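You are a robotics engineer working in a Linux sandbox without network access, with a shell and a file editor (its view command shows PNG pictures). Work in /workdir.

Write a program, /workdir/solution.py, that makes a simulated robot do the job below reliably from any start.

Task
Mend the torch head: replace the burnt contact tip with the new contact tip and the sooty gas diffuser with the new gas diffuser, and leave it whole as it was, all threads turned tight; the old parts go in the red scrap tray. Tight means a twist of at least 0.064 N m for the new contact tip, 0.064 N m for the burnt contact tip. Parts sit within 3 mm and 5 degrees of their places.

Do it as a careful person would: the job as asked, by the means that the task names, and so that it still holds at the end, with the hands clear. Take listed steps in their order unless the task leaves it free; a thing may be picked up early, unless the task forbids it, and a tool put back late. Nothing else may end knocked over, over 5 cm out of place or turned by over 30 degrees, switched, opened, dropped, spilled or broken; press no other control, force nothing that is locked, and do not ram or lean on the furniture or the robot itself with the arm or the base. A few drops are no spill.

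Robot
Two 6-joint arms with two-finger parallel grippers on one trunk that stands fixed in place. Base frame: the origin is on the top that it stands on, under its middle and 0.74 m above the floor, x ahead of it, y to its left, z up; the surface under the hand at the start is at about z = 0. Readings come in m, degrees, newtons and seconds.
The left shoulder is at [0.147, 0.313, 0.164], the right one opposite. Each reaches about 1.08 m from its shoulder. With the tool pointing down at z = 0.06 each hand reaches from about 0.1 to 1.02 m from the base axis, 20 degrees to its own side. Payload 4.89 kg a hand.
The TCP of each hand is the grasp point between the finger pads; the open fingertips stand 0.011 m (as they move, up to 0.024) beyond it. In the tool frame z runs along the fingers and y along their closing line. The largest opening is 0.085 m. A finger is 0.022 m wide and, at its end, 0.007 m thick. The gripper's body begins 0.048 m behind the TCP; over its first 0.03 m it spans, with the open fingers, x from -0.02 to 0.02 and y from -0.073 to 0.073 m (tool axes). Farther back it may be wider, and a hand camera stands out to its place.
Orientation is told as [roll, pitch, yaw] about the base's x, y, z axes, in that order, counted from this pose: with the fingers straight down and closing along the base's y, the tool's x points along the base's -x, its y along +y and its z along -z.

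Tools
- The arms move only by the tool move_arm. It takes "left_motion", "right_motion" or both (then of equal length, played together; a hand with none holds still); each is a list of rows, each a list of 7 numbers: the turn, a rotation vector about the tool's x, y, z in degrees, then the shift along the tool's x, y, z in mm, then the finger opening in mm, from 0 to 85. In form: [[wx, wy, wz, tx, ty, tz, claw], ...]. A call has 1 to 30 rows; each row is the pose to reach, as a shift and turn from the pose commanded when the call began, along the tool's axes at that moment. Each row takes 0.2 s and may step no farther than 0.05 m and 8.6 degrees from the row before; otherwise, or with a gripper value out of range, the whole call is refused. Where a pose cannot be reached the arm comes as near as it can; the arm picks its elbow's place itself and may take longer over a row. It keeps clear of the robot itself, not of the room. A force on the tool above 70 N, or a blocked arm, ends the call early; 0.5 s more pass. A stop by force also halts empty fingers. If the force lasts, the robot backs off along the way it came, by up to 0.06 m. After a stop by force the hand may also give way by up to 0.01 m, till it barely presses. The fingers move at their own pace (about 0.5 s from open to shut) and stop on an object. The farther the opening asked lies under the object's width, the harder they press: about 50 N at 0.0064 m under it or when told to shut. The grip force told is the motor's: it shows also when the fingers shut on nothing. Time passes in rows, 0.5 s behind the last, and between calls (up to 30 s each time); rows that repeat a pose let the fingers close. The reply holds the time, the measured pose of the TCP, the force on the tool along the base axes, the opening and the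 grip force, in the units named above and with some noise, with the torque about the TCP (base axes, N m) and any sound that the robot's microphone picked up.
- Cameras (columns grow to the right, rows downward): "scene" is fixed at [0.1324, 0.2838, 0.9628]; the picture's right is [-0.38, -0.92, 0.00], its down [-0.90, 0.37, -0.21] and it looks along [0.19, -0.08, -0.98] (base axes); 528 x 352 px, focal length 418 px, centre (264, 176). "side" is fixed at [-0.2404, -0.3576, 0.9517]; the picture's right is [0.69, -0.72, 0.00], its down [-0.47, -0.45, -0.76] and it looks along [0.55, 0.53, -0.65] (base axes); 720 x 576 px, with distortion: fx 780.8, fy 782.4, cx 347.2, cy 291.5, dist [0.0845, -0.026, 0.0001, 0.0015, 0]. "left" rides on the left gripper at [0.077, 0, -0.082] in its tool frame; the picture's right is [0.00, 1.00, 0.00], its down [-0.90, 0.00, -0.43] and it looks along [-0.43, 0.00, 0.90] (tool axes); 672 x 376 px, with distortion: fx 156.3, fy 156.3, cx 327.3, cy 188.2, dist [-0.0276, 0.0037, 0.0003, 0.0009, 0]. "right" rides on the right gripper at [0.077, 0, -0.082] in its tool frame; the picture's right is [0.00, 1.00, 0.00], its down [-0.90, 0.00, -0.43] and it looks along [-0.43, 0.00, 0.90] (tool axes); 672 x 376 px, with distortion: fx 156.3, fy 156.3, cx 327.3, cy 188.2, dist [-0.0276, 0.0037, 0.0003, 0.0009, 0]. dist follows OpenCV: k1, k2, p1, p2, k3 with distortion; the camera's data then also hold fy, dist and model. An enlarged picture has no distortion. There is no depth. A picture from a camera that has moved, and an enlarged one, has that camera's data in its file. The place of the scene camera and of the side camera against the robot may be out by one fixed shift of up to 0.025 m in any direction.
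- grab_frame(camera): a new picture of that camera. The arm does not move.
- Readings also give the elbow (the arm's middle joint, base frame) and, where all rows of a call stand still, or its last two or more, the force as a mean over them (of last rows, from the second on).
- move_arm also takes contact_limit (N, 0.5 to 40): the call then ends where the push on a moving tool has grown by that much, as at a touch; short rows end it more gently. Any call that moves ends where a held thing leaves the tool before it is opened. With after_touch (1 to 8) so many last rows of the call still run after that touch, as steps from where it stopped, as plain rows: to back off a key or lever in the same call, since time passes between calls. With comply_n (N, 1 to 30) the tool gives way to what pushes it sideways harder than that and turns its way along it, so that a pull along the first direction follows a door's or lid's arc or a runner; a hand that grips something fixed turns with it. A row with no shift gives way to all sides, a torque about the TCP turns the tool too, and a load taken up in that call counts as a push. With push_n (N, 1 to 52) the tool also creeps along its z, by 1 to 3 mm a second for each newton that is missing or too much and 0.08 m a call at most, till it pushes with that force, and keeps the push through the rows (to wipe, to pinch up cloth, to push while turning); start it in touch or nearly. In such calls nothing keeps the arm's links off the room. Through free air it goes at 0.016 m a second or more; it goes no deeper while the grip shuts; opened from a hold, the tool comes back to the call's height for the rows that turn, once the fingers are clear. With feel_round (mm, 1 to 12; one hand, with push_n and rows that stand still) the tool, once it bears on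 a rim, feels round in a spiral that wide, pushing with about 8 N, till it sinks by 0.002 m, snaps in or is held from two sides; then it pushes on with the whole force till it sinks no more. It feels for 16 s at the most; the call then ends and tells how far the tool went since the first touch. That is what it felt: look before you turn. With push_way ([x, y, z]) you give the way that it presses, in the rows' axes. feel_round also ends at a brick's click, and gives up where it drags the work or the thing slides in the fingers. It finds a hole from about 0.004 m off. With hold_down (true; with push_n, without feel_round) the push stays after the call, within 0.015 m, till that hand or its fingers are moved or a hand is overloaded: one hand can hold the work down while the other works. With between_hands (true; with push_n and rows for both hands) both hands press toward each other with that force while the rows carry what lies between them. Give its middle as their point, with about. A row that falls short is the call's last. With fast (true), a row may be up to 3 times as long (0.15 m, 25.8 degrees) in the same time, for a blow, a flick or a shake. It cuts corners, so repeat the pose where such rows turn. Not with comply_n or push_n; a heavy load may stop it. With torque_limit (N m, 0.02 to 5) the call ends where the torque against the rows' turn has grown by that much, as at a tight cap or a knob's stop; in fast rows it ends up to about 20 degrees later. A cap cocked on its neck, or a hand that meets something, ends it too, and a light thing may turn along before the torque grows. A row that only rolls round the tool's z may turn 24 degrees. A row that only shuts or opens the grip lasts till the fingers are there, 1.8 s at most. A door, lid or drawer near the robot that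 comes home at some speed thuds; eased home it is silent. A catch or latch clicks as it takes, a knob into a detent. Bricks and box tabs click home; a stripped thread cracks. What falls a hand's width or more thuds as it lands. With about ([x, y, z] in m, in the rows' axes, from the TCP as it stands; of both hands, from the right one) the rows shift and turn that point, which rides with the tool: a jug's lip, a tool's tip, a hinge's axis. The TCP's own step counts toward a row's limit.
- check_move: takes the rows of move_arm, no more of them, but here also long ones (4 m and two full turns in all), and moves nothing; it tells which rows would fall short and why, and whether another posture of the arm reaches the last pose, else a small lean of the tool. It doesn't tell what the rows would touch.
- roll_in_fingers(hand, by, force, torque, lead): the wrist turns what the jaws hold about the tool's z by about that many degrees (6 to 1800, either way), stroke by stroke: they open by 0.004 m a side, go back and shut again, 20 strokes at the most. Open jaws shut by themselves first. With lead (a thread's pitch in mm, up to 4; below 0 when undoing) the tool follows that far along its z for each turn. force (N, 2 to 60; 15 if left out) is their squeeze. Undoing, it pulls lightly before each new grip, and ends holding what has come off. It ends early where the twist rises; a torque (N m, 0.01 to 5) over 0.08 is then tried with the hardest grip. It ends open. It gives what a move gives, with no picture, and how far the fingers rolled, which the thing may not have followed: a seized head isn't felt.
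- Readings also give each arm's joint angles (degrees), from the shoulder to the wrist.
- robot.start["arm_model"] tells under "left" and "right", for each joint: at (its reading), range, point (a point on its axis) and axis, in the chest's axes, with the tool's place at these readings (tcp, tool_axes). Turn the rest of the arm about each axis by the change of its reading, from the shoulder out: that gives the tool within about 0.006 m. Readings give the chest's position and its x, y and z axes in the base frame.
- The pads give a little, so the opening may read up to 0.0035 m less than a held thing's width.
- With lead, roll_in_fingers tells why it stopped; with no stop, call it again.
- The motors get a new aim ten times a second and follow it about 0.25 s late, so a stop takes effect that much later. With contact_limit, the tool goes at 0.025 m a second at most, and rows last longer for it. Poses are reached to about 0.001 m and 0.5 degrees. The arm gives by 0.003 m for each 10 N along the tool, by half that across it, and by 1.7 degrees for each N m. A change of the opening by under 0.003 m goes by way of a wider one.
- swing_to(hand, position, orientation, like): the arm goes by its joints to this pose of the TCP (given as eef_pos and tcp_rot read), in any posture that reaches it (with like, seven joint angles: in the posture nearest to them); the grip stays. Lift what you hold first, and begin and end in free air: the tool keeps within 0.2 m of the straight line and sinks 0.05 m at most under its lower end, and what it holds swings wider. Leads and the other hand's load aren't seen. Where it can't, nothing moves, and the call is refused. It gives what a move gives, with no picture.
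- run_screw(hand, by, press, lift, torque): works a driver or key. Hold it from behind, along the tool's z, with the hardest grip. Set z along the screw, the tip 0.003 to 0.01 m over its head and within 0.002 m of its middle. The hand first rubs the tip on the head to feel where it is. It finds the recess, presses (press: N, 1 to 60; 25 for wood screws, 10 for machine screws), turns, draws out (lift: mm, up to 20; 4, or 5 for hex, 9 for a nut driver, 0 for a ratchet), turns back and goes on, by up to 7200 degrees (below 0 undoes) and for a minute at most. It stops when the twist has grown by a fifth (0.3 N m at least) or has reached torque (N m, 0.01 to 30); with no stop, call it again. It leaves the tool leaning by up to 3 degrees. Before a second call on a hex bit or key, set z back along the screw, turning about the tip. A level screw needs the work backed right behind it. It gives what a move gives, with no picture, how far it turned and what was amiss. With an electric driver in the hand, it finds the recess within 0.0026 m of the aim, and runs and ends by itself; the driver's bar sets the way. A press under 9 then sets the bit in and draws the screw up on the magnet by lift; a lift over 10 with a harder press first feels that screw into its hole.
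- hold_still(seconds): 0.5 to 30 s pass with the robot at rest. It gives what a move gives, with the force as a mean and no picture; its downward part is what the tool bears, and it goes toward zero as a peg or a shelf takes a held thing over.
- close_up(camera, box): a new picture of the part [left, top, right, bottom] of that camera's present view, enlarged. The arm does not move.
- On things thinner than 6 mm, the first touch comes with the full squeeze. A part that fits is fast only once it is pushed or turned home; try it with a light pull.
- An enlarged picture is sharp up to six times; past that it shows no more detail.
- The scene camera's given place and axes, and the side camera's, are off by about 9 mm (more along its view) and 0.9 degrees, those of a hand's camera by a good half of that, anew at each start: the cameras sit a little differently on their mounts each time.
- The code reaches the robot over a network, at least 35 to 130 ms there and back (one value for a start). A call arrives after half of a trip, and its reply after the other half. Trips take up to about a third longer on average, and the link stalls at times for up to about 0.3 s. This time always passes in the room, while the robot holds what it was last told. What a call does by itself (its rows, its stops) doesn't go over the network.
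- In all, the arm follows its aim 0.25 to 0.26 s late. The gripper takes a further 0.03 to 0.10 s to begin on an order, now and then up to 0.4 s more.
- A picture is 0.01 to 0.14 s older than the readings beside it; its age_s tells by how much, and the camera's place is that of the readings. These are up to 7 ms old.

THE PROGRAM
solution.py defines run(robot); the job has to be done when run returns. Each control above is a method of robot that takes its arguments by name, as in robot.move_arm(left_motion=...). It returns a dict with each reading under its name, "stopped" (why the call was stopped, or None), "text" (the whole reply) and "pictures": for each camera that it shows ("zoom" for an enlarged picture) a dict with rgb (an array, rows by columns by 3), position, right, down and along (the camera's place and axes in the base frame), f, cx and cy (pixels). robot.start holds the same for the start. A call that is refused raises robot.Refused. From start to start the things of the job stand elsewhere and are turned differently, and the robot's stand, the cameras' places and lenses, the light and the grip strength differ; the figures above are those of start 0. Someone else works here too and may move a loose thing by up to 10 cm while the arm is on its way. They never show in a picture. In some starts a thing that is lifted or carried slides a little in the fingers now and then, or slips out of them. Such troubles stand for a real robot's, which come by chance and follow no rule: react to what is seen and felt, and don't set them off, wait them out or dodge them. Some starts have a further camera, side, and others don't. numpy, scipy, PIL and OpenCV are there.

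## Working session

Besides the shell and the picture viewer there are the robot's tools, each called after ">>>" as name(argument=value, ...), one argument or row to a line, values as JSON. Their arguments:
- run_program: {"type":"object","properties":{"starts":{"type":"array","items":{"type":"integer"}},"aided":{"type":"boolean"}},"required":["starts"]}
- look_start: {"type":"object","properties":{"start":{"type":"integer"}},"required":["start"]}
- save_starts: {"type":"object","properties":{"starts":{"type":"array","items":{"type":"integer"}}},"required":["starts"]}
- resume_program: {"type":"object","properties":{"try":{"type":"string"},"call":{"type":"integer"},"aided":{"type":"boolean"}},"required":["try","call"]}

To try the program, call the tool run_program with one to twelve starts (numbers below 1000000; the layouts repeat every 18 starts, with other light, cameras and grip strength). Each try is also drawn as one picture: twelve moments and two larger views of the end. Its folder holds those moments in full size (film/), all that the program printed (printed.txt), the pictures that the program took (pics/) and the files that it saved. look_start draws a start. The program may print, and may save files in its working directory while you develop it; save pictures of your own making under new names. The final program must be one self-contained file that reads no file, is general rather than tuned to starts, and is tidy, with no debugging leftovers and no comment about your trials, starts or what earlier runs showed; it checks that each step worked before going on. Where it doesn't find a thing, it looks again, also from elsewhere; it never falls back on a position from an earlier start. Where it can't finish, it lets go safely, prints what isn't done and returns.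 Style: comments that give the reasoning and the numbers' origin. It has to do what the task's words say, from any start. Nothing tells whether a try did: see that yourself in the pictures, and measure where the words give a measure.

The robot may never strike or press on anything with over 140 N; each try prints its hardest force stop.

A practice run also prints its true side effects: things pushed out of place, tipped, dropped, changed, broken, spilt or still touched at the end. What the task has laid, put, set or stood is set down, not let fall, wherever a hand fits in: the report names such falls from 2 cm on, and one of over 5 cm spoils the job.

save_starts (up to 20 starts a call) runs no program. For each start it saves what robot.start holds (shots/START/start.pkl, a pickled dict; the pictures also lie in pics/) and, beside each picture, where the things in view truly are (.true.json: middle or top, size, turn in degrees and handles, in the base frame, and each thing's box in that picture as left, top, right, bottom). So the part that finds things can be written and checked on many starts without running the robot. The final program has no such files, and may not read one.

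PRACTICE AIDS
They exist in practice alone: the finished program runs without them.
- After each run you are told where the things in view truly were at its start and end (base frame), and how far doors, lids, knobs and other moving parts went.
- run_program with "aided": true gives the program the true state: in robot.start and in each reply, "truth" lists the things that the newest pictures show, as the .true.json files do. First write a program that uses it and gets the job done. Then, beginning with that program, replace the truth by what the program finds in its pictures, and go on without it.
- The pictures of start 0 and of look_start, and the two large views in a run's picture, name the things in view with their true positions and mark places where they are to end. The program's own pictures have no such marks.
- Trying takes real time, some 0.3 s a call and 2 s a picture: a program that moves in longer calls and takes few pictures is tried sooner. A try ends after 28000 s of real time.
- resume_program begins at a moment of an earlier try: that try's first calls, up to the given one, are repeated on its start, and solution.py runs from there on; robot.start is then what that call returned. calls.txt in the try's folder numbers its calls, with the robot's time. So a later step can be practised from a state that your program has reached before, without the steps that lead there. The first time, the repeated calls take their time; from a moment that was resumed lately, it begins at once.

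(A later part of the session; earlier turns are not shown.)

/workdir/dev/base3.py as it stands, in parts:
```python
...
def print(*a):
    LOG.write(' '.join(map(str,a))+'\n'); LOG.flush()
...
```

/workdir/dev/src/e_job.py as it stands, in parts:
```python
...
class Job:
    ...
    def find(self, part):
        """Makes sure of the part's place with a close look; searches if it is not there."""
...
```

View /workdir/runs/015_start0/film.png

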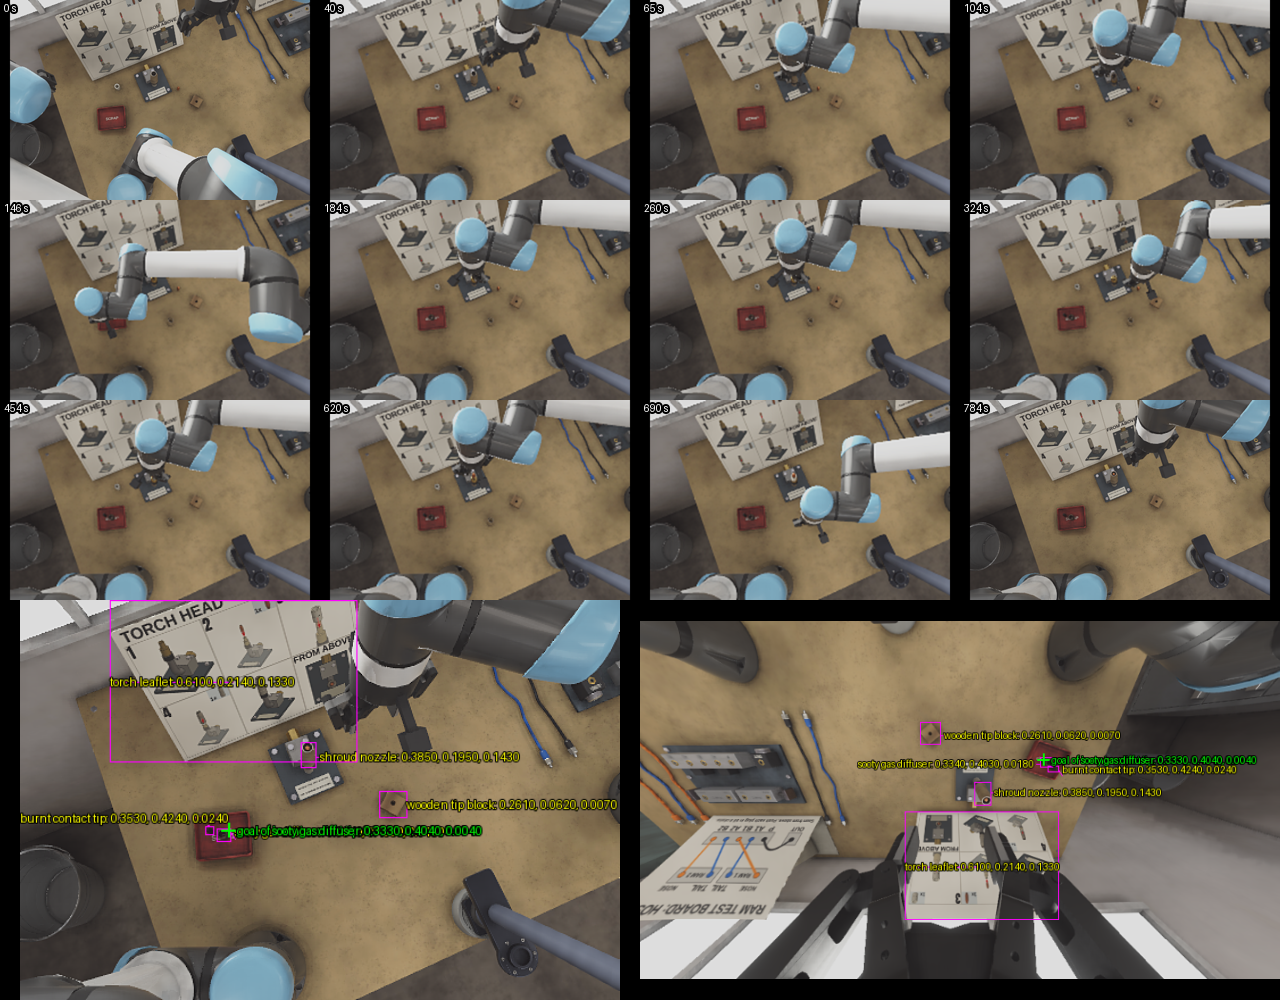

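View /workdir/runs/015_start0/matches.png

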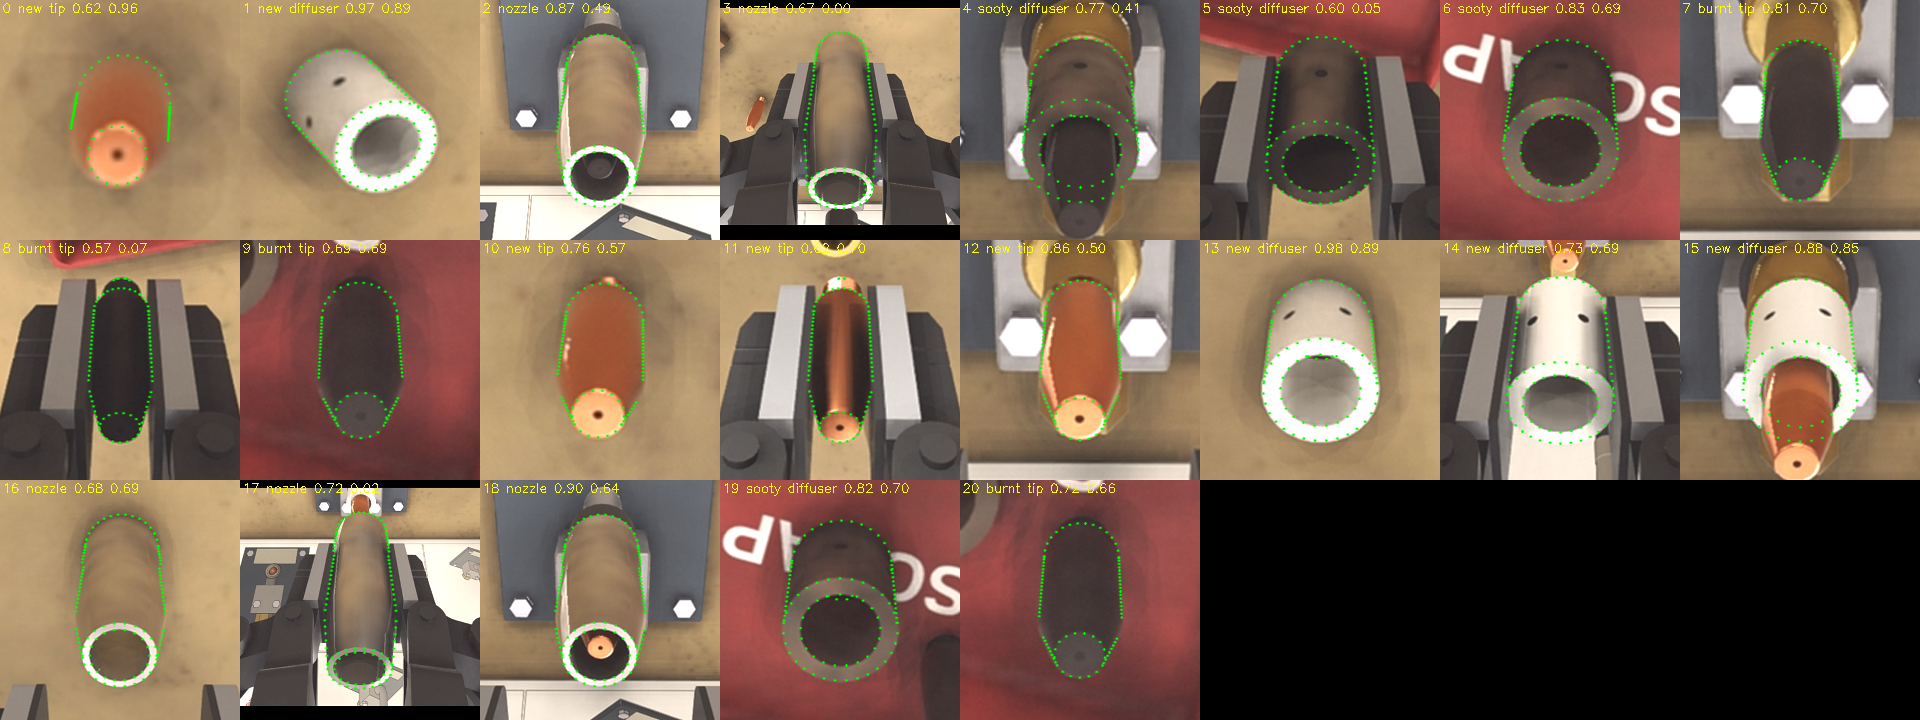

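```bash
cd /workdir; cp dev/sol.py /tmp/sol_v1.py; wc runs/015_start0/log.txt; grep -v "^   " runs/015_start0/log.txt | cut -c1-170 | grep -v first_in
```

```text
  698 12155 62527 runs/015_start0/log.txt
== attempt move the left arm aside t=0
== attempt find the torch t=6
 measure_torch t=6
  bench torch [385.  195.1   0. ] tray None block None leaflet None bare 0
== attempt find the new parts and the tray t=28
 survey t=28
  match_resting #0 shot6 new tip met 0.62 like 0.96 c [338.5 110.1  20. ] axis [-0.  0.  1.] err [ 0.5  0.1 -0. ] tilt 0 (2.9s)
  match_resting #1 shot7 new diffuser met 0.97 like 0.89 c [443.8 337.6  14. ] axis [ 0. -0.  1.] err [-0.2  1.6  0. ] tilt 0 (1.0s)
  bench torch [385.  195.1   0. ] tray (array([332.7, 405.2,  11. ]), -17) block [259.3  59.7   7. ] leaflet [615.4 216.  120.8] bare 291
== attempt pull the nozzle off nozzle t=40
 find nozzle t=40
  match_on_torch #2 shot8 nozzle met 0.87 like 0.49 c [384.4 195.  144.9] axis [-0. -0.  1.] err [-0.6  0.   1.9] tilt 0 (0.3s)
 grip nozzle t=61
  held [  0.2  -0.  -45.1] [-0.01  0.    1.  ]
== attempt set the nozzle aside nozzle t=69
 pick_up nozzle t=69
 put_down t=69
  chose [225.1 195.1  47.1   0.    0.3] (1.0s)
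  match_in_hand #3 shot9 nozzle met 0.67 like 0.00 c [-0.   0.1 -6.7] axis [-0.01  0.    1.  ] err [-0.2 -0.4  0.9] tilt 0 (0.2s)
 release t=90
== attempt take the sooty diffuser off sooty diffuser t=96
 find sooty diffuser t=96
  match_on_torch #4 shot10 sooty diffuser met 0.77 like 0.41 c [384.  195.  143.2] axis [-0.  0.  1.] err [-1.   0.   2.2] tilt 0 (0.3s)
 grip sooty diffuser t=117
  held [  0.1   0.  -30.3] [-0.  0.  1.]
== attempt put the sooty diffuser in the tray sooty diffuser t=123
 pick_up sooty diffuser t=123
 find_tray t=123
  chose [387.7 405.2 181.    0.    0. ] (0.8s)
  bench torch [385.  195.1   0. ] tray (array([334.6, 403.5,  11. ]), -16) block [259.3  59.7   7. ] leaflet [615.4 216.  120.8] bare 293
 put_down t=128
  chose [334.6 403.5  36.3   0.    0.2] (5.1s)
  match_in_hand #5 shot12 sooty diffuser met 0.60 like 0.05 c [  0.1   0.  -15.8] axis [-0.  0.  1.] err [-0.5 -0.3  0.6] tilt 1 (0.2s)
 release t=149
 find_tray t=155
  chose [389.6 403.5 181.    0.    0. ] (0.6s)
  bench torch [385.  195.1   0. ] tray (array([333.8, 403.8,  11. ]), -17) block [259.3  59.7   7. ] leaflet [615.4 216.  120.8] bare 293
 find sooty diffuser t=158
  chose [334.2 402.7 112.4   0.    0. ] (0.7s)
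  match_resting #6 shot14 sooty diffuser met 0.83 like 0.69 c [334.2 402.8  18.2] axis [ 0. -0.  1.] err [ 0.2 -0.2  0.2] tilt 0 (0.7s)
== attempt unscrew the burnt tip burnt tip t=162
 find burnt tip t=162
  match_on_torch #7 shot15 burnt tip met 0.81 like 0.70 c [384.  195.2 158.5] axis [ 0.01 -0.    1.  ] err [-1.   0.2  1.5] tilt 0 (0.2s)
 unscrew burnt tip t=168
 grip burnt tip t=185
  held [ -0.1   0.  -39.1] [0. 0. 1.]
 release t=193
 grip burnt tip t=202
  held [  0.7   0.  -37.1] [-0.01  0.    1.  ]
 release t=209
 grip burnt tip t=218
  held [  0.1  -0.  -35.5] [0. 0. 1.]
 release t=225
 grip burnt tip t=234
  held [ -0.9   0.  -34.8] [-0.01 -0.    1.  ]
 release t=242
 grip burnt tip t=249
  held [  0.1   0.  -33.2] [-0.  0.  1.]
 release t=257
 grip burnt tip t=265
  held [  0.4   0.  -32.8] [-0. -0.  1.]
== attempt put the burnt tip in the tray burnt tip t=276
 pick_up burnt tip t=276
 find_tray t=276
  chose [388.8 403.8 181.    0.    0. ] (1.1s)
  bench torch [385.  195.1   0. ] tray (array([333.4, 403.6,  11. ]), -17) block [259.3  59.7   7. ] leaflet [615.4 216.  120.8] bare 293
 put_down t=284
  chose [351.7 422.8  38.8  60.    0.2] (3.6s)
  match_in_hand #8 shot17 burnt tip met 0.57 like 0.07 c [  0.3  -0.  -13.6] axis [-0.  0.  1.] err [-0.4  0.2  0.6] tilt 0 (0.1s)
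 release t=305
 find_tray t=310
  chose [388.4 403.6 181.    0.    0. ] (0.5s)
  bench torch [385.  195.1   0. ] tray (array([333.1, 403.7,  11. ]), -17) block [259.3  59.7   7. ] leaflet [615.4 216.  120.8] bare 293
 find burnt tip t=315
  chose [352.4 423.5 111.4  -0.    0. ] (0.6s)
  match_resting #9 shot19 burnt tip met 0.69 like 0.69 c [352.9 423.9  24. ] axis [ 0. -0.  1.] err [-0.1 -0.1  0. ] tilt 0 (2.2s)
== attempt screw the new tip in new tip t=318
 screw_in new tip t=318
 pick_up new tip t=318
 find new tip t=318
  chose [338.5 110.1 114.    0.    0. ] (2.0s)
  match_resting #10 shot20 new tip met 0.76 like 0.57 c [338.3 109.7  20. ] axis [-0.  0.  1.] err [ 0.3 -0.3 -0. ] tilt 0 (2.3s)
  chose [338.3 109.7  36.   75.    0. ] (2.4s)
 grip new tip t=344
  held [  0.1   0.  -35.7] [-0.  0.  1.]
  match_in_hand #11 shot21 new tip met 0.62 like 0.70 c [  0.   -0.  -15.5] axis [-0.  0.  1.] err [0.2 0.3 0.3] tilt 0 (0.2s)
 release t=372
 grip new tip t=377
  held [ -0.3   0.  -33.5] [ 0. -0.  1.]
 tighten t=378
 release t=385
 grip new tip t=392
  held [  0.2  -0.  -34.4] [0. 0. 1.]
 tighten t=394
 release t=400
 grip new tip t=409
  held [  0.5  -0.  -34.7] [-0.  0.  1.]
 tighten t=411
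 release t=417
 grip new tip t=422
  held [ -0.2   0.  -35.6] [ 0.01 -0.    1.  ]
 tighten t=424
 release t=430
 grip new tip t=436
  held [  0.4  -0.  -36.5] [-0.01  0.    1.  ]
 tighten t=438
 release t=488
 grip new tip t=497
  held [  0.6   0.  -37.9] [-0. -0.  1.]
 tighten t=498
 release t=611
  match_on_torch #12 shot22 new tip met 0.86 like 0.50 c [384.5 195.  158.6] axis [-0.  0.  1.] err [-0.5  0.   1.6] tilt 0 (0.5s)
== attempt put the new diffuser on new diffuser t=620
 put_over_tip new diffuser t=620
 pick_up new diffuser t=620
 find new diffuser t=620
  chose [443.8 337.6 108.    0.    0. ] (1.4s)
  match_resting #13 shot23 new diffuser met 0.98 like 0.89 c [443.9 336.4  14.3] axis [ 0. -0. -1.] err [-0.1  0.4  0.3] tilt 0 (1.1s)
  chose [443.9 336.4  30.3   0.    0. ] (2.1s)
 grip new diffuser t=639
  held [ -0.3   0.  -29.4] [-0. -0.  1.]
  match_in_hand #14 shot24 new diffuser met 0.73 like 0.69 c [ -0.3   0.  -15.1] axis [-0. -0.  1.] err [-0.6  0.   0.2] tilt 1 (0.2s)
 slide_down t=661
 release t=669
  match_on_torch #15 shot25 new diffuser met 0.88 like 0.85 c [383.9 195.5 142.9] axis [0. 0. 1.] err [-1.1 -0.5  1.9] tilt 0 (0.3s)
== attempt click the nozzle on nozzle t=677
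 put_over_tip nozzle t=677
 pick_up nozzle t=677
 find nozzle t=677
  chose [224.9 195.6 124.1  -0.    0. ] (1.0s)
  match_resting #16 shot26 nozzle met 0.68 like 0.69 c [224.6 195.2  38.2] axis [0. 0. 1.] err [-0.4  0.2  0.2] tilt 0 (1.4s)
  chose [224.6 195.2  45.2  -0.    0. ] (1.7s)
 grip nozzle t=705
  held [  0.2  -0.  -45.7] [-0.  0.  1.]
  match_in_hand #17 shot27 nozzle met 0.72 like 0.02 c [ 0.2 -0.1 -7.4] axis [-0. -0.  1.] err [-0.1 -0.1  0.3] tilt 1 (0.2s)
 slide_down t=729
 click_home t=745
 release t=751
  match_on_torch #18 shot28 nozzle met 0.90 like 0.64 c [384.3 194.8 144.7] axis [-0. -0.  1.] err [-0.7 -0.2  1.7] tilt 0 (0.4s)
== attempt put the sooty diffuser in the tray sooty diffuser t=759
 find_tray t=759
  chose [388.1 403.7 181.    0.    0. ] (0.9s)
  bench torch [385.  195.1   0. ] tray (array([334.3, 403.4,  11. ]), -16) block [259.3  59.7   7. ] leaflet [615.4 216.  120.8] bare 298
 find sooty diffuser t=763
  chose [334.2 402.8 112.2   0.    0. ] (0.8s)
  match_resting #19 shot30 sooty diffuser met 0.82 like 0.70 c [334.1 402.8  18.2] axis [-0.  0. -1.] err [ 0.1 -0.2  0.2] tilt 0 (1.1s)
== attempt put the burnt tip in the tray burnt tip t=767
 find_tray t=767
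  chose [389.3 403.4 181.    0.    0. ] (1.0s)
  bench torch [385.  195.1   0. ] tray (array([334. , 403.7,  11. ]), -16) block [259.3  59.7   7. ] leaflet [615.4 216.  120.8] bare 302
 find burnt tip t=771
  chose [352.9 423.9 110.    0.    0. ] (0.8s)
  match_resting #20 shot32 burnt tip met 0.72 like 0.66 c [352.8 424.   24. ] axis [-0.  0.  1.] err [-0.2  0.   0. ] tilt 0 (2.3s)
== attempt move the hand clear t=775
 recover t=775
```

```bash
cd /workdir; awk '/match_in_hand #11/,/match_on_torch #12/' runs/015_start0/log.txt | sed 's/  */ /g' | awk '/ rest /{printf "%s ", $NF; next} {print ""; printf "%s ", substr($0,1,170)}' | sed "s/{'torque_limit': /TL/; s/{'contact_limit': /CL/" | cut -c1-190
```

```text
 match_in_hand #11 shot21 new tip met 0.62 like 0.70 c [ 0. -0. -15.5] axis [-0. 0. 1.] err [0.2 0.3 0.3] tilt 0 (0.2s) 
 356.6 mv1 [ 0.1 -0.1 -0.1 0.5 -1.5 -0. 2. ] -> [385. 195.3 204.6] [ 0.1 0.1 170.9] F [-0.1 0.5 -0.4] T-0.02 o11.7  
 359.0 mv9 [ 0.1 0. 0. -0. -0. 20.9 2. ] CL4.0} -> [385.8 195.6 183.9] [ 0.1 0.1 170.9] F [-0.4 -0.1 -0.4] T-0.01 o11.7  
 359.8 mv1 [ 0.1 -0.1 -0.1 -0.5 0.5 0.1 2. ] -> [384.5 196.2 184. ] [ -0.4 0.2 171.4] F [-0.2 0.9 0.1] T0.01 o11.7  
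 360.6 mv1 [-0.4 -0.2 0.3 0.6 0.8 0.2 2. ] -> [385.1 194.8 183.8] [ 0. -0.4 170.9] F [ 0.2 -0.2 -1.1] T0.00 o11.7  
 362.4 mv10 [-0. 0. -0. 0.1 0. 9.1 2. ] CL4.0} -> [384.7 194.9 179.5] [ -0.1 -0.4 170.9] F [1. 1. 0.7] T0.01 o11.7 stopped in row 6 (right hand): the forc 
 363.1 mv1 [0. 0. 0. 0. 0. 1.5 2. ] -> [384.7 194.8 179.4] [ -0.2 -0.4 170.9] F [2.8 3.3 1. ] T0.00 o11.7  
 369.7 mv30 [ 0. 0. 240. 0. 0. 1. 2.] TL0.1} -> [385.2 194.6 178.5] [ 0. 0. -69.2] F [ 0.7 -0.2 2.7] T-0.02 o11.7  
 371.3 mv5 [ 0. 0. 0. 0. 0. -3. 2.] -> [385.2 194.6 178.5] [ 0. 0. -69.1] F [ 0.2 0.9 -6.1] T0.01 o11.7  
 372.1 mv1 [0. 0. 0. 0. 0. 3. 2.] -> [385.2 194.6 178.5] [ 0. 0. -69.1] F [-1.5 -1. 1.7] T0.00 o11.7  
 release t=372 
 373.3 mv2 [ 0. 0. 0. 0. 0. 0. 26.] -> [385.1 194.7 177.5] [ 0. 0. -69.1] F [ 0.4 0. -0.7] T-0.01 o26.4  
 376.2 mv11 [ 0. 0. -240.1 0. 0. -0. 26. ] -> [384.9 194.5 177.4] [ 0.3 -0.2 171.3] F [-1.1 0.1 -0.6] T-0.01 o26.4  
 376.9 mv1 [ 0.3 0.2 0.2 0. -0.5 1.1 26. ] -> [385.1 195.1 176.3] [ -0.2 -0.1 170.8] F [ 0.8 0.5 -0.1] T-0.01 o26.4  
 grip new tip t=377 
 378.5 mv4 [0. 0. 0. 0. 0. 0. 2.] -> [385.1 195. 176.4] [ -0.2 -0.1 170.7] F [0. 0.2 0.4] T0.01 o11.6  
 held [ -0.3 0. -33.5] [ 0. -0. 1.] 
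 tighten t=378 
 385.1 mv30 [ 0. 0. 240. 0. 0. 1. 2.] TL0.06} -> [384.9 195. 175.6] [ 0.1 0.2 -69.3] F [ 0.5 -0.2 -0.2] T0.00 o11.6  
 release t=385 
 386.3 mv2 [ 0. 0. 0. 0. 0. 0. 26.] -> [384.9 195. 175.5] [ 0.1 0.2 -69.3] F [-0.9 0.5 -0.2] T-0.01 o26.5  
 389.2 mv11 [ 0. 0. -240.3 0. 0. -0. 26. ] -> [384.7 195.6 174.9] [ -0.2 -0.3 171.4] F [ 0.2 0.1 -0.7] T-0.01 o26.5  
 389.9 mv1 [-0.2 0.2 0.3 0.3 0.4 -0.9 26. ] -> [384.5 194.9 175.6] [ -0.1 0.2 170.8] F [ 0.2 -0.3 -0.2] T0.01 o26.5  
 390.7 mv1 [-0.1 -0.2 -0.2 0.4 -0.2 -0.3 26. ] -> [385.5 194.8 175.5] [ -0.1 0.2 170.8] F [-0.1 0.2 0.6] T0.02 o26.5  
 391.5 mv1 [-0.1 -0.2 -0.2 -0.4 -0.1 -0.4 26. ] -> [385.3 195. 176.8] [ 0.4 0.1 171.3] F [-0.3 -0.1 0.7] T0.00 o26.5  
 392.3 mv1 [ 0.4 -0.1 0.2 -0.2 -0. 0.6 26. ] -> [385.1 195. 176.5] [ -0.2 -0.3 171.3] F [ 0.3 -0.5 0.3] T0.03 o26.5  
 grip new tip t=392 
 393.9 mv4 [0. 0. 0. 0. 0. 0. 2.] -> [385.1 195. 176.6] [ -0.2 -0.3 171.3] F [0.5 0.6 0.4] T0.02 o11.6  
 held [ 0.2 -0. -34.4] [0. 0. 1.] 
 tighten t=394 
 400.5 mv30 [ 0. 0. 240. 0. 0. 1. 2.] TL0.06} -> [384.9 194.8 175.5] [ 0.2 0.2 -69. ] F [ 0.9 -0.2 -0.2] T-0.01 o11.6  
 release t=400 
 401.6 mv2 [ 0. 0. 0. 0. 0. 0. 26.] -> [384.9 194.8 175.5] [ 0.2 0.2 -69. ] F [-1. -0.6 -0.4] T0.01 o26.2  
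 404.4 mv11 [ 0. 0. -240. 0. 0. -0. 26.] -> [385.1 195.5 174.7] [ -0.2 -0.3 171.3] F [-0.4 0.7 0.5] T0.00 o26.2  
 405.2 mv1 [-0.2 0.2 0.2 -0. 0.4 -1. 26. ] -> [386. 195.3 176.1] [ -0.2 -0.3 171.1] F [-0.6 0.4 -0.1] T0.00 o26.2  
 406.0 mv1 [-0.2 0.2 0. -0.7 0.3 0.1 26. ] -> [384.5 194.7 176.1] [ 0. 0.2 171.1] F [-0.2 0.3 -0.1] T-0.02 o26.2  
 406.8 mv1 [-0. -0.2 0. 0.4 -0.3 0.1 26. ] -> [384.5 194.8 176.1] [ -0.1 0.2 171.1] F [ 0.3 -1. -0.4] T-0.01 o26.2  
 407.5 mv1 [-0.1 -0.2 0. 0.4 -0.3 0.1 26. ] -> [384.6 194.9 176.2] [ 0.4 0.1 170.6] F [ 0.1 -0.6 0.6] T-0.02 o26.2  
 408.3 mv1 [ 0.4 -0.1 -0.4 0.3 -0.2 0.2 26. ] -> [385.8 195.6 176. ] [ -0.2 -0.3 171.1] F [-0.9 0.3 -0.6] T-0.02 o26.2  
 409.1 mv1 [-0.2 0.2 0. -0.5 0.5 0. 26. ] -> [385.3 194.2 175.8] [ -0.1 0.2 171.1] F [ 0.4 -0.7 0.4] T-0.04 o26.2  
 grip new tip t=409 
 410.7 mv4 [0. 0. 0. 0. 0. 0. 2.] -> [384.8 195.1 175.9] [ -0.2 0.2 171.1] F [-0.4 2.6 0.8] T-0.01 o11.6  
 held [ 0.5 -0. -34.7] [-0. 0. 1.] 
 tighten t=411 
 417.3 mv30 [ 0. 0. 240. 0. 0. 1. 2.] TL0.06} -> [385. 195.1 175.1] [ 0.1 -0.2 -68.9] F [-0.2 0. -0.4] T-0.01 o11.6  
 release t=417 
 418.4 mv2 [ 0. 0. 0. 0. 0. 0. 26.] -> [385. 195.1 175.1] [ 0.1 -0.2 -68.8] F [-0.3 0.4 -0.3] T0.02 o26.3  
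 421.2 mv10 [ 0. 0. -239.8 0. 0. -0. 26. ] -> [385.2 195. 175.1] [ 0. -0.1 171. ] F [-1. 0.5 -0.3] T0.01 o26.3  
 422.0 mv1 [-0. 0.1 -0. -0.2 -0. -0.7 26. ] -> [385.2 194.9 176. ] [ 0. -0.1 170.9] F [ 0. -0.1 0.2] T-0.01 o26.3  
 grip new tip t=422 
 423.6 mv4 [0. 0. 0. 0. 0. 0. 2.] -> [385.2 195.1 176. ] [ 0. 0.2 170.9] F [-1.1 2. 0.2] T-0.02 o11.6  
 held [ -0.2 0. -35.6] [ 0.01 -0. 1. ] 
 tighten t=424 
 430.1 mv30 [ 0. 0. 240. 0. 0. 1. 2.] TL0.06} -> [385. 195.1 175. ] [ 0.1 0.1 -69.2] F [0.4 1.1 1.9] T-0.02 o11.6  
 release t=430 
 431.3 mv2 [ 0. 0. 0. 0. 0. 0. 26.] -> [385. 195.2 174.9] [ 0.1 0.1 -69.2] F [-0.4 -1.2 0.4] T-0.01 o26.6  
 434.1 mv11 [ 0. 0. -240.2 0. 0. -0. 26. ] -> [384.6 194.5 173.9] [ 0.1 0.2 171.3] F [-0.4 -0.1 0. ] T-0.01 o26.6  
 434.9 mv1 [ 0.1 -0.2 0.2 0.3 -0.5 -1.7 26. ] -> [385.1 195.4 175.9] [ 0.1 0.2 171.1] F [-0.2 -0.8 -0.8] T-0.03 o26.6  
 435.7 mv1 [ 0.1 -0.2 0. -0. 0.3 -0.1 26. ] -> [385.2 195.6 176. ] [ -0.1 -0.3 171.1] F [0.2 0.5 1. ] T-0.01 o26.6  
 436.4 mv1 [-0.1 0.2 0. -0.1 0.5 -0. 26. ] -> [385.2 194.9 175.9] [ 0.1 0.2 171.1] F [ 0. -0.6 -0.7] T-0.02 o26.6  
 grip new tip t=436 
 438.0 mv4 [0. 0. 0. 0. 0. 0. 2.] -> [385.3 195.1 175.9] [ 0.1 0.2 171.1] F [ 0.6 1.1 -0.9] T-0.03 o11.7  
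 held [ 0.4 -0. -36.5] [-0.01 0. 1. ] 
 tighten t=438 
 444.5 mv30 [ 0. 0. 240. 0. 0. 1. 2.] TL0.06} -> [384.8 195.1 174.9] [ 0.1 0.1 -54.3] F [-0.1 -1. -0.8] T-0.05 o11.7 stopped in row 30 (right hand): the to 
 445.5 mv2 [0. 0. 4. 0. 0. 0. 2.] -> [384.8 195.1 174.9] [ 0.1 0. -58.5] F [-0.3 -0.6 0.1] T0.08 o11.7  T0.09 T0.07 T0.06 
 450.4 mv2 [0. 0. 4. 0. 0. 0. 2.] -> [384.8 195.2 174.8] [ 0.1 0. -62.4] F [0.9 0.5 0.8] T0.08 o11.7  T0.05 T0.06 T0.04 
 454.6 mv2 [0. 0. 4. 0. 0. 0. 2.] -> [384.8 195.2 174.8] [ 0.1 0. -66.2] F [-0.5 -0.5 0.2] T0.09 o11.7  T0.05 T0.07 T0.05 
 458.8 mv2 [0. 0. 4. 0. 0. 0. 2.] -> [384.9 195.2 174.8] [ 0.1 0. -70.2] F [-0.6 -0.5 -0.5] T0.11 o11.7  T0.10 T0.07 T0.07 
 463.0 mv2 [0. 0. 4. 0. 0. 0. 2.] -> [384.9 195.3 174.8] [ 0. 0. -74.1] F [0.6 0.1 0.3] T0.22 o11.7  T0.06 T0.10 T0.06 
 467.2 mv2 [0. 0. 4. 0. 0. 0. 2.] -> [384.9 195.3 174.9] [ 0. 0. -78.3] F [ 0.3 0.2 -1.8] T0.17 o12.0  T0.11 T0.07 T0.11 
 471.4 mv2 [0. 0. 4. 0. 0. 0. 2.] -> [384.9 195.4 175. ] [ 0. 0. -82.1] F [ 0. -0.7 0. ] T0.16 o12.0  T0.08 T0.08 T0.08 
 475.6 mv2 [0. 0. 4. 0. 0. 0. 2.] -> [385. 195.4 175. ] [ 0. 0. -86.2] F [ 0.3 -0.5 0.3] T0.11 o12.0  T0.07 T0.02 T0.03 
 480.5 mv2 [0. 0. 4. 0. 0. 0. 2.] -> [385. 195.5 175.1] [ 0. 0. -90.3] F [-0.2 -0.3 0.3] T0.03 o12.0  T0.02 T0.03 T-0.01 
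 484.7 mv2 [0. 0. 4. 0. 0. 0. 2.] -> [385. 195.6 175. ] [ 0. 0. -94.5] F [0. 0. 3.5] T0.06 o11.3  T-0.01 T0.00 T-0.01 
 release t=488 
 489.2 mv2 [ 0. 0. 0. 0. 0. 0. 26.] -> [385.1 195.6 174. ] [ 0. 0. -94.7] F [0.5 1. 0.2] T-0.02 o26.3  
 492.1 mv12 [ 0. 0. -265.7 0. 0. -0. 26. ] -> [385. 195.4 175. ] [ -0.1 -0.1 171.5] F [-0.1 1. 0.2] T0.00 o26.3  
 492.9 mv1 [-0.1 0.1 0.4 0.1 0.3 -0.8 26. ] -> [384.8 194.6 176.3] [ 0. 0.2 171. ] F [0.5 0.3 0.4] T-0.01 o26.3  
 493.7 mv1 [ 0. -0.2 -0. 0.1 -0.4 0.2 26. ] -> [385.2 194.6 175.3] [ 0. 0.1 171. ] F [-0.2 -0.4 -0.9] T-0.01 o26.3  
 494.5 mv1 [ 0. -0.1 -0. -0.2 -0.3 -0.6 26. ] -> [385.4 195.4 176.6] [ 0. 0.2 171. ] F [ 0.1 -0.8 -0.2] T-0.01 o26.3  
 495.3 mv1 [ 0. -0.2 -0. -0.3 0.3 0.5 26. ] -> [384.2 195. 175.4] [ -0.1 -0.3 171. ] F [ 0. 0.6 -0.1] T-0.02 o26.3  
 496.1 mv1 [-0.1 0.2 -0. 0.6 -0.1 -0.5 26. ] -> [385.1 194.4 176.3] [ -0.1 -0.3 171. ] F [ 0.7 0.9 -0.2] T0.00 o26.3  
 496.8 mv1 [-0.1 0.2 -0. -0.1 -0.5 0.2 26. ] -> [385.5 195.5 176.4] [ 0. 0.2 171. ] F [-0.3 1. -0.3] T-0.02 o26.3  
 grip new tip t=497 
 498.4 mv4 [0. 0. 0. 0. 0. 0. 2.] -> [385.3 195. 176.5] [ 0.2 0.2 171. ] F [-1.2 -2.3 0.8] T-0.03 o11.4  
 held [ 0.6 0. -37.9] [-0. -0. 1.] 
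 tighten t=498 
 499.3 mv30 [ 0. 0. 240. 0. 0. 1. 2.] TL0.06} -> [385.4 195. 176.4] [ 0.1 0.2 169.5] F [-0.4 -0.2 1.1] T-0.09 o11.4 stopped in row 2 (right hand): the torq 
 500.3 mv2 [0. 0. 4. 0. 0. 0. 2.] -> [385.6 195.1 176.4] [ 0.1 0.2 165.9] F [ 0.1 -0.4 -0.2] T0.12 o11.4  T0.08 T0.09 T0.09 
 504.5 mv2 [0. 0. 4. 0. 0. 0. 2.] -> [385.6 195.1 176.4] [ 0.1 0.2 161.9] F [ 0.1 -0.7 0.1] T0.17 o12.0  T0.09 T0.09 T0.09 
 508.7 mv2 [0. 0. 4. 0. 0. 0. 2.] -> [385.6 195.1 176.4] [ 0.1 0.2 158. ] F [0.2 0.2 0.6] T0.11 o12.0  T0.06 T0.10 T0.06 
 513.0 mv2 [0. 0. 4. 0. 0. 0. 2.] -> [385.6 195. 176.4] [ 0.1 0.2 154. ] F [-0.4 -0.3 0.4] T0.06 o12.0  T0.06 T0.03 T0.05 
 517.2 mv2 [0. 0. 4. 0. 0. 0. 2.] -> [385.6 195. 176.4] [ 0.1 0.2 149.8] F [-0.1 -0.2 0.3] T0.10 o12.0  T0.05 T0.01 T0.03 
 521.5 mv2 [0. 0. 4. 0. 0. 0. 2.] -> [385.6 194.9 176.4] [ 0.1 0.2 145.7] F [ 0. -0.3 0.4] T-0.01 o11.5  T-0.01 T-0.01 T-0.03 
 525.6 mv2 [0. 0. 4. 0. 0. 0. 2.] -> [385.6 194.9 176.4] [ 0.1 0.2 141.9] F [ 0.3 0.1 -0.3] T0.10 o11.5  T0.06 T0.07 T0.06 
 529.9 mv2 [0. 0. 4. 0. 0. 0. 2.] -> [385.6 194.9 176.4] [ 0. 0.2 138. ] F [-0.6 -0.2 -1.1] T0.12 o11.5  T0.11 T0.10 T0.09 
 534.0 mv2 [0. 0. 4. 0. 0. 0. 2.] -> [385.5 194.9 176.4] [ 0. 0.2 134.3] F [ 0.4 -0.4 -0.2] T0.17 o11.8  T0.15 T0.07 T0.13 
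 538.2 mv2 [0. 0. 4. 0. 0. 0. 2.] -> [385.5 195. 176.4] [ 0.2 0.3 129.8] F [-1.5 -2.3 0.5] T0.10 o11.8  T0.11 T0.07 T0.10 
 543.3 mv25 [ 0. 0. 198.7 0. 0. 0.8 2. ] TL0.06} -> [385.2 195.3 176.3] [ 0. 0.3 107.3] F [-0.1 0.4 -0.1] T0.00 o11.8 stopped in row 5 (right hand): the to 
 544.3 mv2 [0. 0. 4. 0. 0. 0. 2.] -> [385.2 195.3 176.3] [ 0. 0.3 103.8] F [0.1 0.6 0.1] T0.13 o12.2  T0.12 T0.14 T0.11 
 548.5 mv2 [0. 0. 4. 0. 0. 0. 2.] -> [385.2 195.4 176.3] [ 0. 0.3 99.5] F [ 0.1 -0.4 0.2] T0.09 o12.2  T0.09 T0.11 T0.06 
 552.6 mv2 [0. 0. 4. 0. 0. 0. 2.] -> [385.2 195.4 176.3] [ 0. 0.3 95.7] F [ 0.9 -0.3 0.3] T0.05 o12.2  T0.09 T0.05 T0.03 
 556.8 mv2 [0. 0. 4. 0. 0. 0. 2.] -> [385.2 195.4 176.3] [-0.1 0.3 91.6] F [-0.1 -0.2 -0.9] T0.06 o12.2  T0.05 T0.01 T0.00 
 561.1 mv2 [0. 0. 4. 0. 0. 0. 2.] -> [385.2 195.5 176.3] [-0.1 0.3 87.4] F [-0.5 0.5 0.7] T0.01 o12.2  T-0.01 T-0.02 T-0.03 
 565.3 mv2 [0. 0. 4. 0. 0. 0. 2.] -> [385.2 195.3 176.3] [-0.1 0.1 83.2] F [ 1. 2.8 -0.3] T0.04 o11.4  T0.07 T0.04 T0.01 
 569.5 mv2 [0. 0. 4. 0. 0. 0. 2.] -> [385.2 195.3 176.3] [ 0. 0.5 79.7] F [-0.2 0.4 0.5] T0.10 o11.4  T0.04 T0.08 T0.07 
 573.6 mv2 [0. 0. 4. 0. 0. 0. 2.] -> [385.2 195.2 176.3] [ 0. 0.5 75.9] F [-1. 0. 1.6] T0.15 o11.4  T0.12 T0.13 T0.08 
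 577.9 mv2 [0. 0. 4. 0. 0. 0. 2.] -> [385.2 195.3 176.3] [-0.1 0.1 71.6] F [ 0.1 0.4 -0.1] T0.15 o12.0  T0.10 T0.11 T0.10 
 582.1 mv2 [0. 0. 4. 0. 0. 0. 2.] -> [385.2 195.3 176.3] [-0.1 0.1 67.8] F [ 0. -0.5 0.8] T0.11 o12.0  T0.05 T0.08 T0.07 
 586.1 mv18 [ 0. 0. 136.7 0. 0. 0.6 2. ] TL0.06} -> [385.2 195.3 176.3] [-0.1 0.1 66.7] F [-0.6 0.6 1. ] T-0.10 o12.0 stopped in row 2 (right hand): the to 
 587.1 mv2 [0. 0. 4. 0. 0. 0. 2.] -> [385.2 195.4 176.3] [-0.1 0.1 63.3] F [ 0.3 -0.2 -0.1] T0.05 o12.0  T0.02 T-0.02 T0.01 
 591.3 mv2 [0. 0. 4. 0. 0. 0. 2.] -> [385.2 195.3 176.3] [-0.1 0. 59.1] F [ 1.9 3.4 -0.8] T0.06 o11.4  T0.00 T-0.02 T-0.02 
 595.5 mv2 [0. 0. 4. 0. 0. 0. 2.] -> [385.2 195.2 176.3] [-0.1 -0.1 55.3] F [0.4 0.1 0.1] T0.08 o11.4  T0.07 T0.06 T0.07 
 599.7 mv2 [0. 0. 4. 0. 0. 0. 2.] -> [385.2 195.2 176.3] [-0.1 -0.1 51.4] F [ 0.9 -0.2 -0.6] T0.12 o11.4  T0.09 T0.12 T0.04 
 603.9 mv2 [0. 0. 4. 0. 0. 0. 2.] -> [385.2 195.2 176.3] [-0.1 -0.1 47.3] F [-0.5 -0.7 0.3] T0.11 o11.4  T0.12 T0.08 T0.06 
 608.1 mv2 [0. 0. 4. 0. 0. 0. 2.] -> [385.2 195.3 176.3] [-0.1 -0.1 43.2] F [-1. 0.3 0.8] T0.09 o12.1  T0.17 T0.13 T0.09 
 release t=611 
 612.5 mv2 [ 0. 0. 0. 0. 0. 0. 26.] -> [385.2 195.3 176.3] [-0.1 -0.1 43.1] F [-0.1 0.4 0.3] T0.01 o26.4  
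 614.2 mv5 [ -0.1 -0. -0. -0. -0. -10. 26. ] -> [385. 195.3 186.5] [-0.1 0. 43.1] F [ 0.2 -0.3 0.1] T0.00 o26.4  
 616.2 mv7 [ -0.1 -0.1 0. -0.1 -0.2 -37.8 26. ] -> [384.5 194.8 224. ] [-0.1 0. 43.1] F [-0.5 0. 0.4] T-0.01 o26.4  
 618.5 mv8 [-0.1 0. 43.1 -0.6 -0.2 4. 26. ] -> [385.7 195. 220.1] [-0.1 -0.1 -0.1] F [ 0.8 -0.7 0. ] T0.02 o26.4  T-0.01 
 match_on_torch #12 shot22 new tip met 0.86 like 0.50 c [384.5 195. 158.6] axis [-0. 0. 1.] err [-0.5 0. 1.6] tilt 0 (0.5s) 
```

```bash
cd /workdir; grep -n -E " (43[0-9]|44[0-5])\.[0-9]" runs/015_start0/calls.txt | cut -c1-140 | head -20; head -3 runs/015_start0/calls.txt | cut -c1-200; grep -n -i "tight\|torque\|T0" runs/00[5-9]*/printed.txt runs/01[01]*/printed.txt runs/014*/log.txt 2>/dev/null | cut -c1-160 | head -10
```

```text
288:288 430.1 s move_arm
289:289 431.3 s move_arm
290:290 434.1 s move_arm
291:291 434.9 s move_arm
292:292 435.7 s move_arm
293:293 436.4 s move_arm
294:294 438.0 s move_arm
295:295 444.5 s move_arm
296:296 445.5 s move_arm
1 4.6 s move_arm
2 6.2 s move_arm
3 7.8 s move_arm
```

```bash
cd /workdir; cat > solution.py <<'EOF'
import numpy as np
def run(robot):
    def show(tag,r):
        T=[t for t in r.get('truth') or [] if t['name']=='new contact tip']
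        print(tag,'yaw %.1f'%r['right_tcp_rot'][2],'T %.3f'%r['right_torque'][2],'o %.1f'%(1000*r['right_opening']),'g',r['right_grip_force'],[ (t.get('turn'),t.get('centre')[2]) for t in T],(r['stopped'] or '')[:100], r['text'][r['text'].find('heard'):][:40] if 'heard' in r['text'] else '')
    def roll(d,n,claw=2,**k):
        return robot.move_arm(right_motion=[[0,0,d*(i+1)/n,0,0,1.5*d*(i+1)/n/360,claw] for i in range(n)],**k)
    r=robot.grab_frame(camera='right'); print([t for t in r['truth'] if t['name']=='new contact tip'])
    show('pre',roll(200,25))
    for i in range(26): show('step',roll(3,1))
    r=robot.move_arm(right_motion=[[0,0,0,0,0,0,26]]*2); show('open',r)
    r=robot.move_arm(right_motion=[[0,0,0,0,0,0,0]]*4); show('shut',r)
    for i in range(14): show('back',roll(-3,1,0))
EOF
```

```text
(no output)
```

>>> resume_program(
  try="015_start0",
  call=294,
  aided=true,
)

```text
start 0: the program ran to its end; ended at 478 s after 44 calls; force stops 0; side effects: tip new is still touched; picture: runs/016_start0/film.png
truly, at the start (base frame, m): new gas diffuser middle [0.444, 0.336, 0.014], turned 4.0 degrees; new contact tip middle [0.338, 0.11, 0.02], turned 30.0 degrees; shroud nozzle middle [0.385, 0.195, 0.143], turned -90.0 degrees; red scrap tray top [0.333, 0.404, 0.004], turned -107.0 degrees; red scrap tray middle [0.333, 0.404, 0.011], turned -107.0 degrees; wooden tip block middle [0.261, 0.062, 0.007], turned -53.0 degrees; torch leaflet middle [0.61, 0.214, 0.133], turned -90.0 degrees
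truly, at the end (base frame, m): new gas diffuser middle [0.444, 0.336, 0.014], turned 4.0 degrees; new contact tip middle [0.385, 0.195, 0.157], turned 161.0 degrees; shroud nozzle middle [0.225, 0.195, 0.038], turned -90.0 degrees; burnt contact tip middle [0.353, 0.425, 0.024], turned 164.0 degrees; sooty gas diffuser middle [0.333, 0.403, 0.018], turned -90.0 degrees; red scrap tray top [0.333, 0.404, 0.004], turned -107.0 degrees; torch leaflet middle [0.61, 0.214, 0.133], turned -90.0 degrees; wooden tip block middle [0.261, 0.062, 0.007], turned -53.0 degrees; red scrap tray middle [0.333, 0.404, 0.011], turned -107.0 degrees
entre': [0.385, 0.195, 0.158], 'size': [0.012, 0.012, 0.04], 'yaw': 7.0, 'tilt': 0, 'foot_top_z': [0.138, 0.178]}]
pre yaw -29.2 T -0.010 o 11.4 g 37.2 [(None, 0.157)]  
step yaw -32.4 T 0.000 o 11.4 g 37.5 [(None, 0.157)]  
step yaw -35.2 T -0.020 o 11.4 g 37.4 [(None, 0.157)]  
step yaw -38.0 T -0.010 o 11.4 g 37.8 [(None, 0.157)]  
step yaw -41.1 T -0.020 o 11.4 g 37.7 [(None, 0.157)]  
step yaw -44.1 T 0.050 o 11.4 g 37.8 [(None, 0.157)]  
step yaw -47.0 T 0.000 o 11.4 g 37.8 [(None, 0.157)]  
step yaw -49.8 T 0.020 o 11.4 g 37.4 [(None, 0.157)]  
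step yaw -53.1 T 0.020 o 11.4 g 37.2 [(None, 0.157)]  
step yaw -55.9 T 0.060 o 11.4 g 37.8 [(None, 0.157)]  
step yaw -59.0 T 0.080 o 11.4 g 38.2 [(None, 0.157)]  
step yaw -61.6 T 0.110 o 11.4 g 37.5 [(None, 0.157)]  
step yaw -65.0 T 0.130 o 11.4 g 37.1 [(None, 0.157)]  
step yaw -67.8 T 0.110 o 11.4 g 37.4 [(None, 0.157)]  
step yaw -70.9 T 0.110 o 11.4 g 37.6 [(None, 0.157)]  
step yaw -73.7 T 0.160 o 11.4 g 37.5 [(None, 0.157)]  
step yaw -76.9 T 0.140 o 12.0 g 37.2 [(None, 0.157)]  
step yaw -79.9 T 0.110 o 12.0 g 38.0 [(None, 0.157)]  
step yaw -83.0 T 0.120 o 12.0 g 38.3 [(None, 0.157)]  
step yaw -85.8 T 0.080 o 12.0 g 38.0 [(None, 0.157)]  
step yaw -88.8 T 0.060 o 12.0 g 37.4 [(None, 0.157)]  
step yaw -92.0 T 0.050 o 12.0 g 37.6 [(None, 0.157)]  
step yaw -95.1 T 0.020 o 11.6 g 37.7 [(None, 0.157)]  
step yaw -97.9 T 0.100 o 11.6 g 37.5 [(None, 0.157)]  
step yaw -101.0 T 0.090 o 11.6 g 37.4 [(None, 0.157)]  
step yaw -104.0 T 0.030 o 11.6 g 37.8 [(None, 0.157)]  
step yaw -106.7 T 0.130 o 12.2 g 37.7 [(None, 0.157)]  
open yaw -107.2 T 0.000 o 26.4 g 0.1 [(None, 0.157)]  
shut yaw -107.1 T 0.020 o 11.8 g 49.6 [(None, 0.157)]  
back yaw -104.1 T -0.010 o 11.6 g 49.2 [(None, 0.157)]  
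back yaw -101.4 T -0.110 o 11.6 g 50.0 [(None, 0.157)]  
back yaw -98.1 T -0.110 o 11.6 g 50.1 [(None, 0.157)]  
back yaw -95.2 T -0.120 o 11.6 g 49.6 [(None, 0.157)]  
back yaw -92.4 T -0.080 o 11.6 g 49.7 [(None, 0.157)]  
back yaw -89.5 T -0.060 o 11.6 g 49.8 [(None, 0.157)]  
back yaw -86.2 T -0.070 o 11.6 g 49.4 [(None, 0.157)]  
back yaw -83.3 T -0.040 o 11.6 g 50.3 [(None, 0.157)]  
back yaw -80.3 T -0.070 o 11.6 g 49.2 [(None, 0.157)]  
back yaw -77.4 T -0.060 o 11.6 g 50.2 [(None, 0.157)]  
back yaw -74.2 T -0.030 o 11.6 g 49.5 [(None, 0.157)]  
back yaw -71.0 T 0.000 o 11.6 g 49.6 [(None, 0.157)]  
back yaw -68.2 T 0.010 o 11.6 g 50.5 [(None, 0.157)]  
back yaw -65.2 T 0.000 o 11.6 g 49.9 [(None, 0.157)]
```

```bash
cd /workdir; cat > solution.py <<'EOF'
import numpy as np
def run(robot):
    def show(tag,r):
        T=[t for t in r.get('truth') or [] if t['name']=='new contact tip']
        print(tag,'%.1f'%r['right_tcp_rot'][2],'T%.2f'%r['right_torque'][2],'o%.1f'%(1000*r['right_opening']),'g%.0f'%r['right_grip_force'],[t.get('yaw') for t in T],(r['stopped'] or '')[:100], r['text'][r['text'].find('heard'):][:40] if 'heard' in r['text'] else '')
    def roll(d,n,claw=0,**k):
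        return robot.move_arm(right_motion=[[0,0,d*(i+1)/n,0,0,1.5*d*(i+1)/n/360,claw] for i in range(n)],**k)
    r=robot.move_arm(right_motion=[[0,0,0,0,0,0,26]]*2)
    r=robot.move_arm(right_motion=[[0,0,0,0,0,0,0]]*4); show('shut',r)
    show('pre',roll(209,27))
    for i in range(18): show('s',roll(3,1))
    r=robot.move_arm(right_motion=[[0,0,0,0,0,0,26]]*2); show('open',r)
    show('wait',robot.move_arm(right_motion=[[0,0,0,0,0,0,26]]*20))
    r=robot.move_arm(right_motion=[[0,0,0,0,0,0,0]]*4); show('shut',r)
    for i in range(14): show('b',roll(-3,1,0))
EOF
```

```text
(no output)
```

>>> resume_program(
  try="015_start0",
  call=294,
  aided=true,
)

```text
start 0: the program ran to its end; ended at 478 s after 38 calls; force stops 0; side effects: tip new is still touched; picture: runs/017_start0/film.png
truly, at the start (base frame, m): new gas diffuser middle [0.444, 0.336, 0.014], turned 4.0 degrees; new contact tip middle [0.338, 0.11, 0.02], turned 30.0 degrees; shroud nozzle middle [0.385, 0.195, 0.143], turned -90.0 degrees; red scrap tray top [0.333, 0.404, 0.004], turned -107.0 degrees; red scrap tray middle [0.333, 0.404, 0.011], turned -107.0 degrees; wooden tip block middle [0.261, 0.062, 0.007], turned -53.0 degrees; torch leaflet middle [0.61, 0.214, 0.133], turned -90.0 degrees
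truly, at the end (base frame, m): new gas diffuser middle [0.444, 0.336, 0.014], turned 4.0 degrees; new contact tip middle [0.385, 0.195, 0.157], turned 167.0 degrees; shroud nozzle middle [0.225, 0.195, 0.038], turned -90.0 degrees; burnt contact tip middle [0.353, 0.425, 0.024], turned 164.0 degrees; sooty gas diffuser middle [0.333, 0.403, 0.018], turned -90.0 degrees; red scrap tray top [0.333, 0.404, 0.004], turned -107.0 degrees; torch leaflet middle [0.61, 0.214, 0.133], turned -90.0 degrees; wooden tip block middle [0.261, 0.062, 0.007], turned -53.0 degrees; red scrap tray middle [0.333, 0.404, 0.011], turned -107.0 degrees
shut 170.9 T-0.02 o11.5 g50 [7.0]  
pre -38.0 T0.02 o11.5 g50 [158.0]  
s -41.1 T0.00 o11.5 g50 [155.0]  
s -44.1 T0.03 o11.5 g50 [152.0]  
s -46.9 T0.06 o11.5 g50 [149.0]  
s -50.0 T0.05 o11.5 g50 [146.0]  
s -52.9 T0.01 o11.5 g50 [143.0]  
s -56.0 T0.05 o11.5 g50 [140.0]  
s -58.7 T0.07 o11.5 g50 [138.0]  
s -61.7 T0.08 o11.5 g50 [135.0]  
s -64.8 T0.09 o11.5 g50 [132.0]  
s -67.9 T0.12 o11.5 g50 [129.0]  
s -71.0 T0.10 o11.5 g50 [126.0]  
s -73.7 T0.21 o11.5 g50 [125.0]  
s -76.7 T0.22 o12.0 g50 [125.0]  
s -79.8 T0.17 o12.0 g50 [125.0]  
s -82.8 T0.17 o12.0 g50 [125.0]  
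s -86.0 T0.15 o12.0 g49 [125.0]  
s -88.9 T0.11 o12.0 g50 [125.0]  
s -91.9 T0.09 o12.0 g50 [125.0]  
open -92.4 T0.01 o26.2 g0 [125.0]  
wait -92.4 T-0.03 o26.2 g0 [125.0]  
shut -92.4 T-0.02 o11.9 g50 [126.0]  
b -89.6 T-0.08 o11.9 g50 [128.0]  
b -86.3 T-0.06 o11.9 g50 [132.0]  
b -83.4 T-0.08 o11.9 g50 [134.0]  
b -80.5 T-0.06 o11.9 g50 [137.0]  
b -77.2 T-0.09 o11.9 g50 [141.0]  
b -74.1 T-0.04 o11.9 g50 [143.0]  
b -71.2 T-0.04 o11.9 g50 [146.0]  
b -68.4 T-0.03 o11.9 g50 [149.0]  
b -65.3 T-0.01 o11.9 g50 [152.0]  
b -62.2 T0.00 o11.9 g50 [155.0]  
b -59.1 T0.02 o11.9 g50 [158.0]  
b -56.1 T0.01 o11.9 g50 [161.0]  
b -53.3 T-0.04 o11.9 g50 [164.0]  
b -50.2 T0.03 o11.9 g50 [167.0]
```

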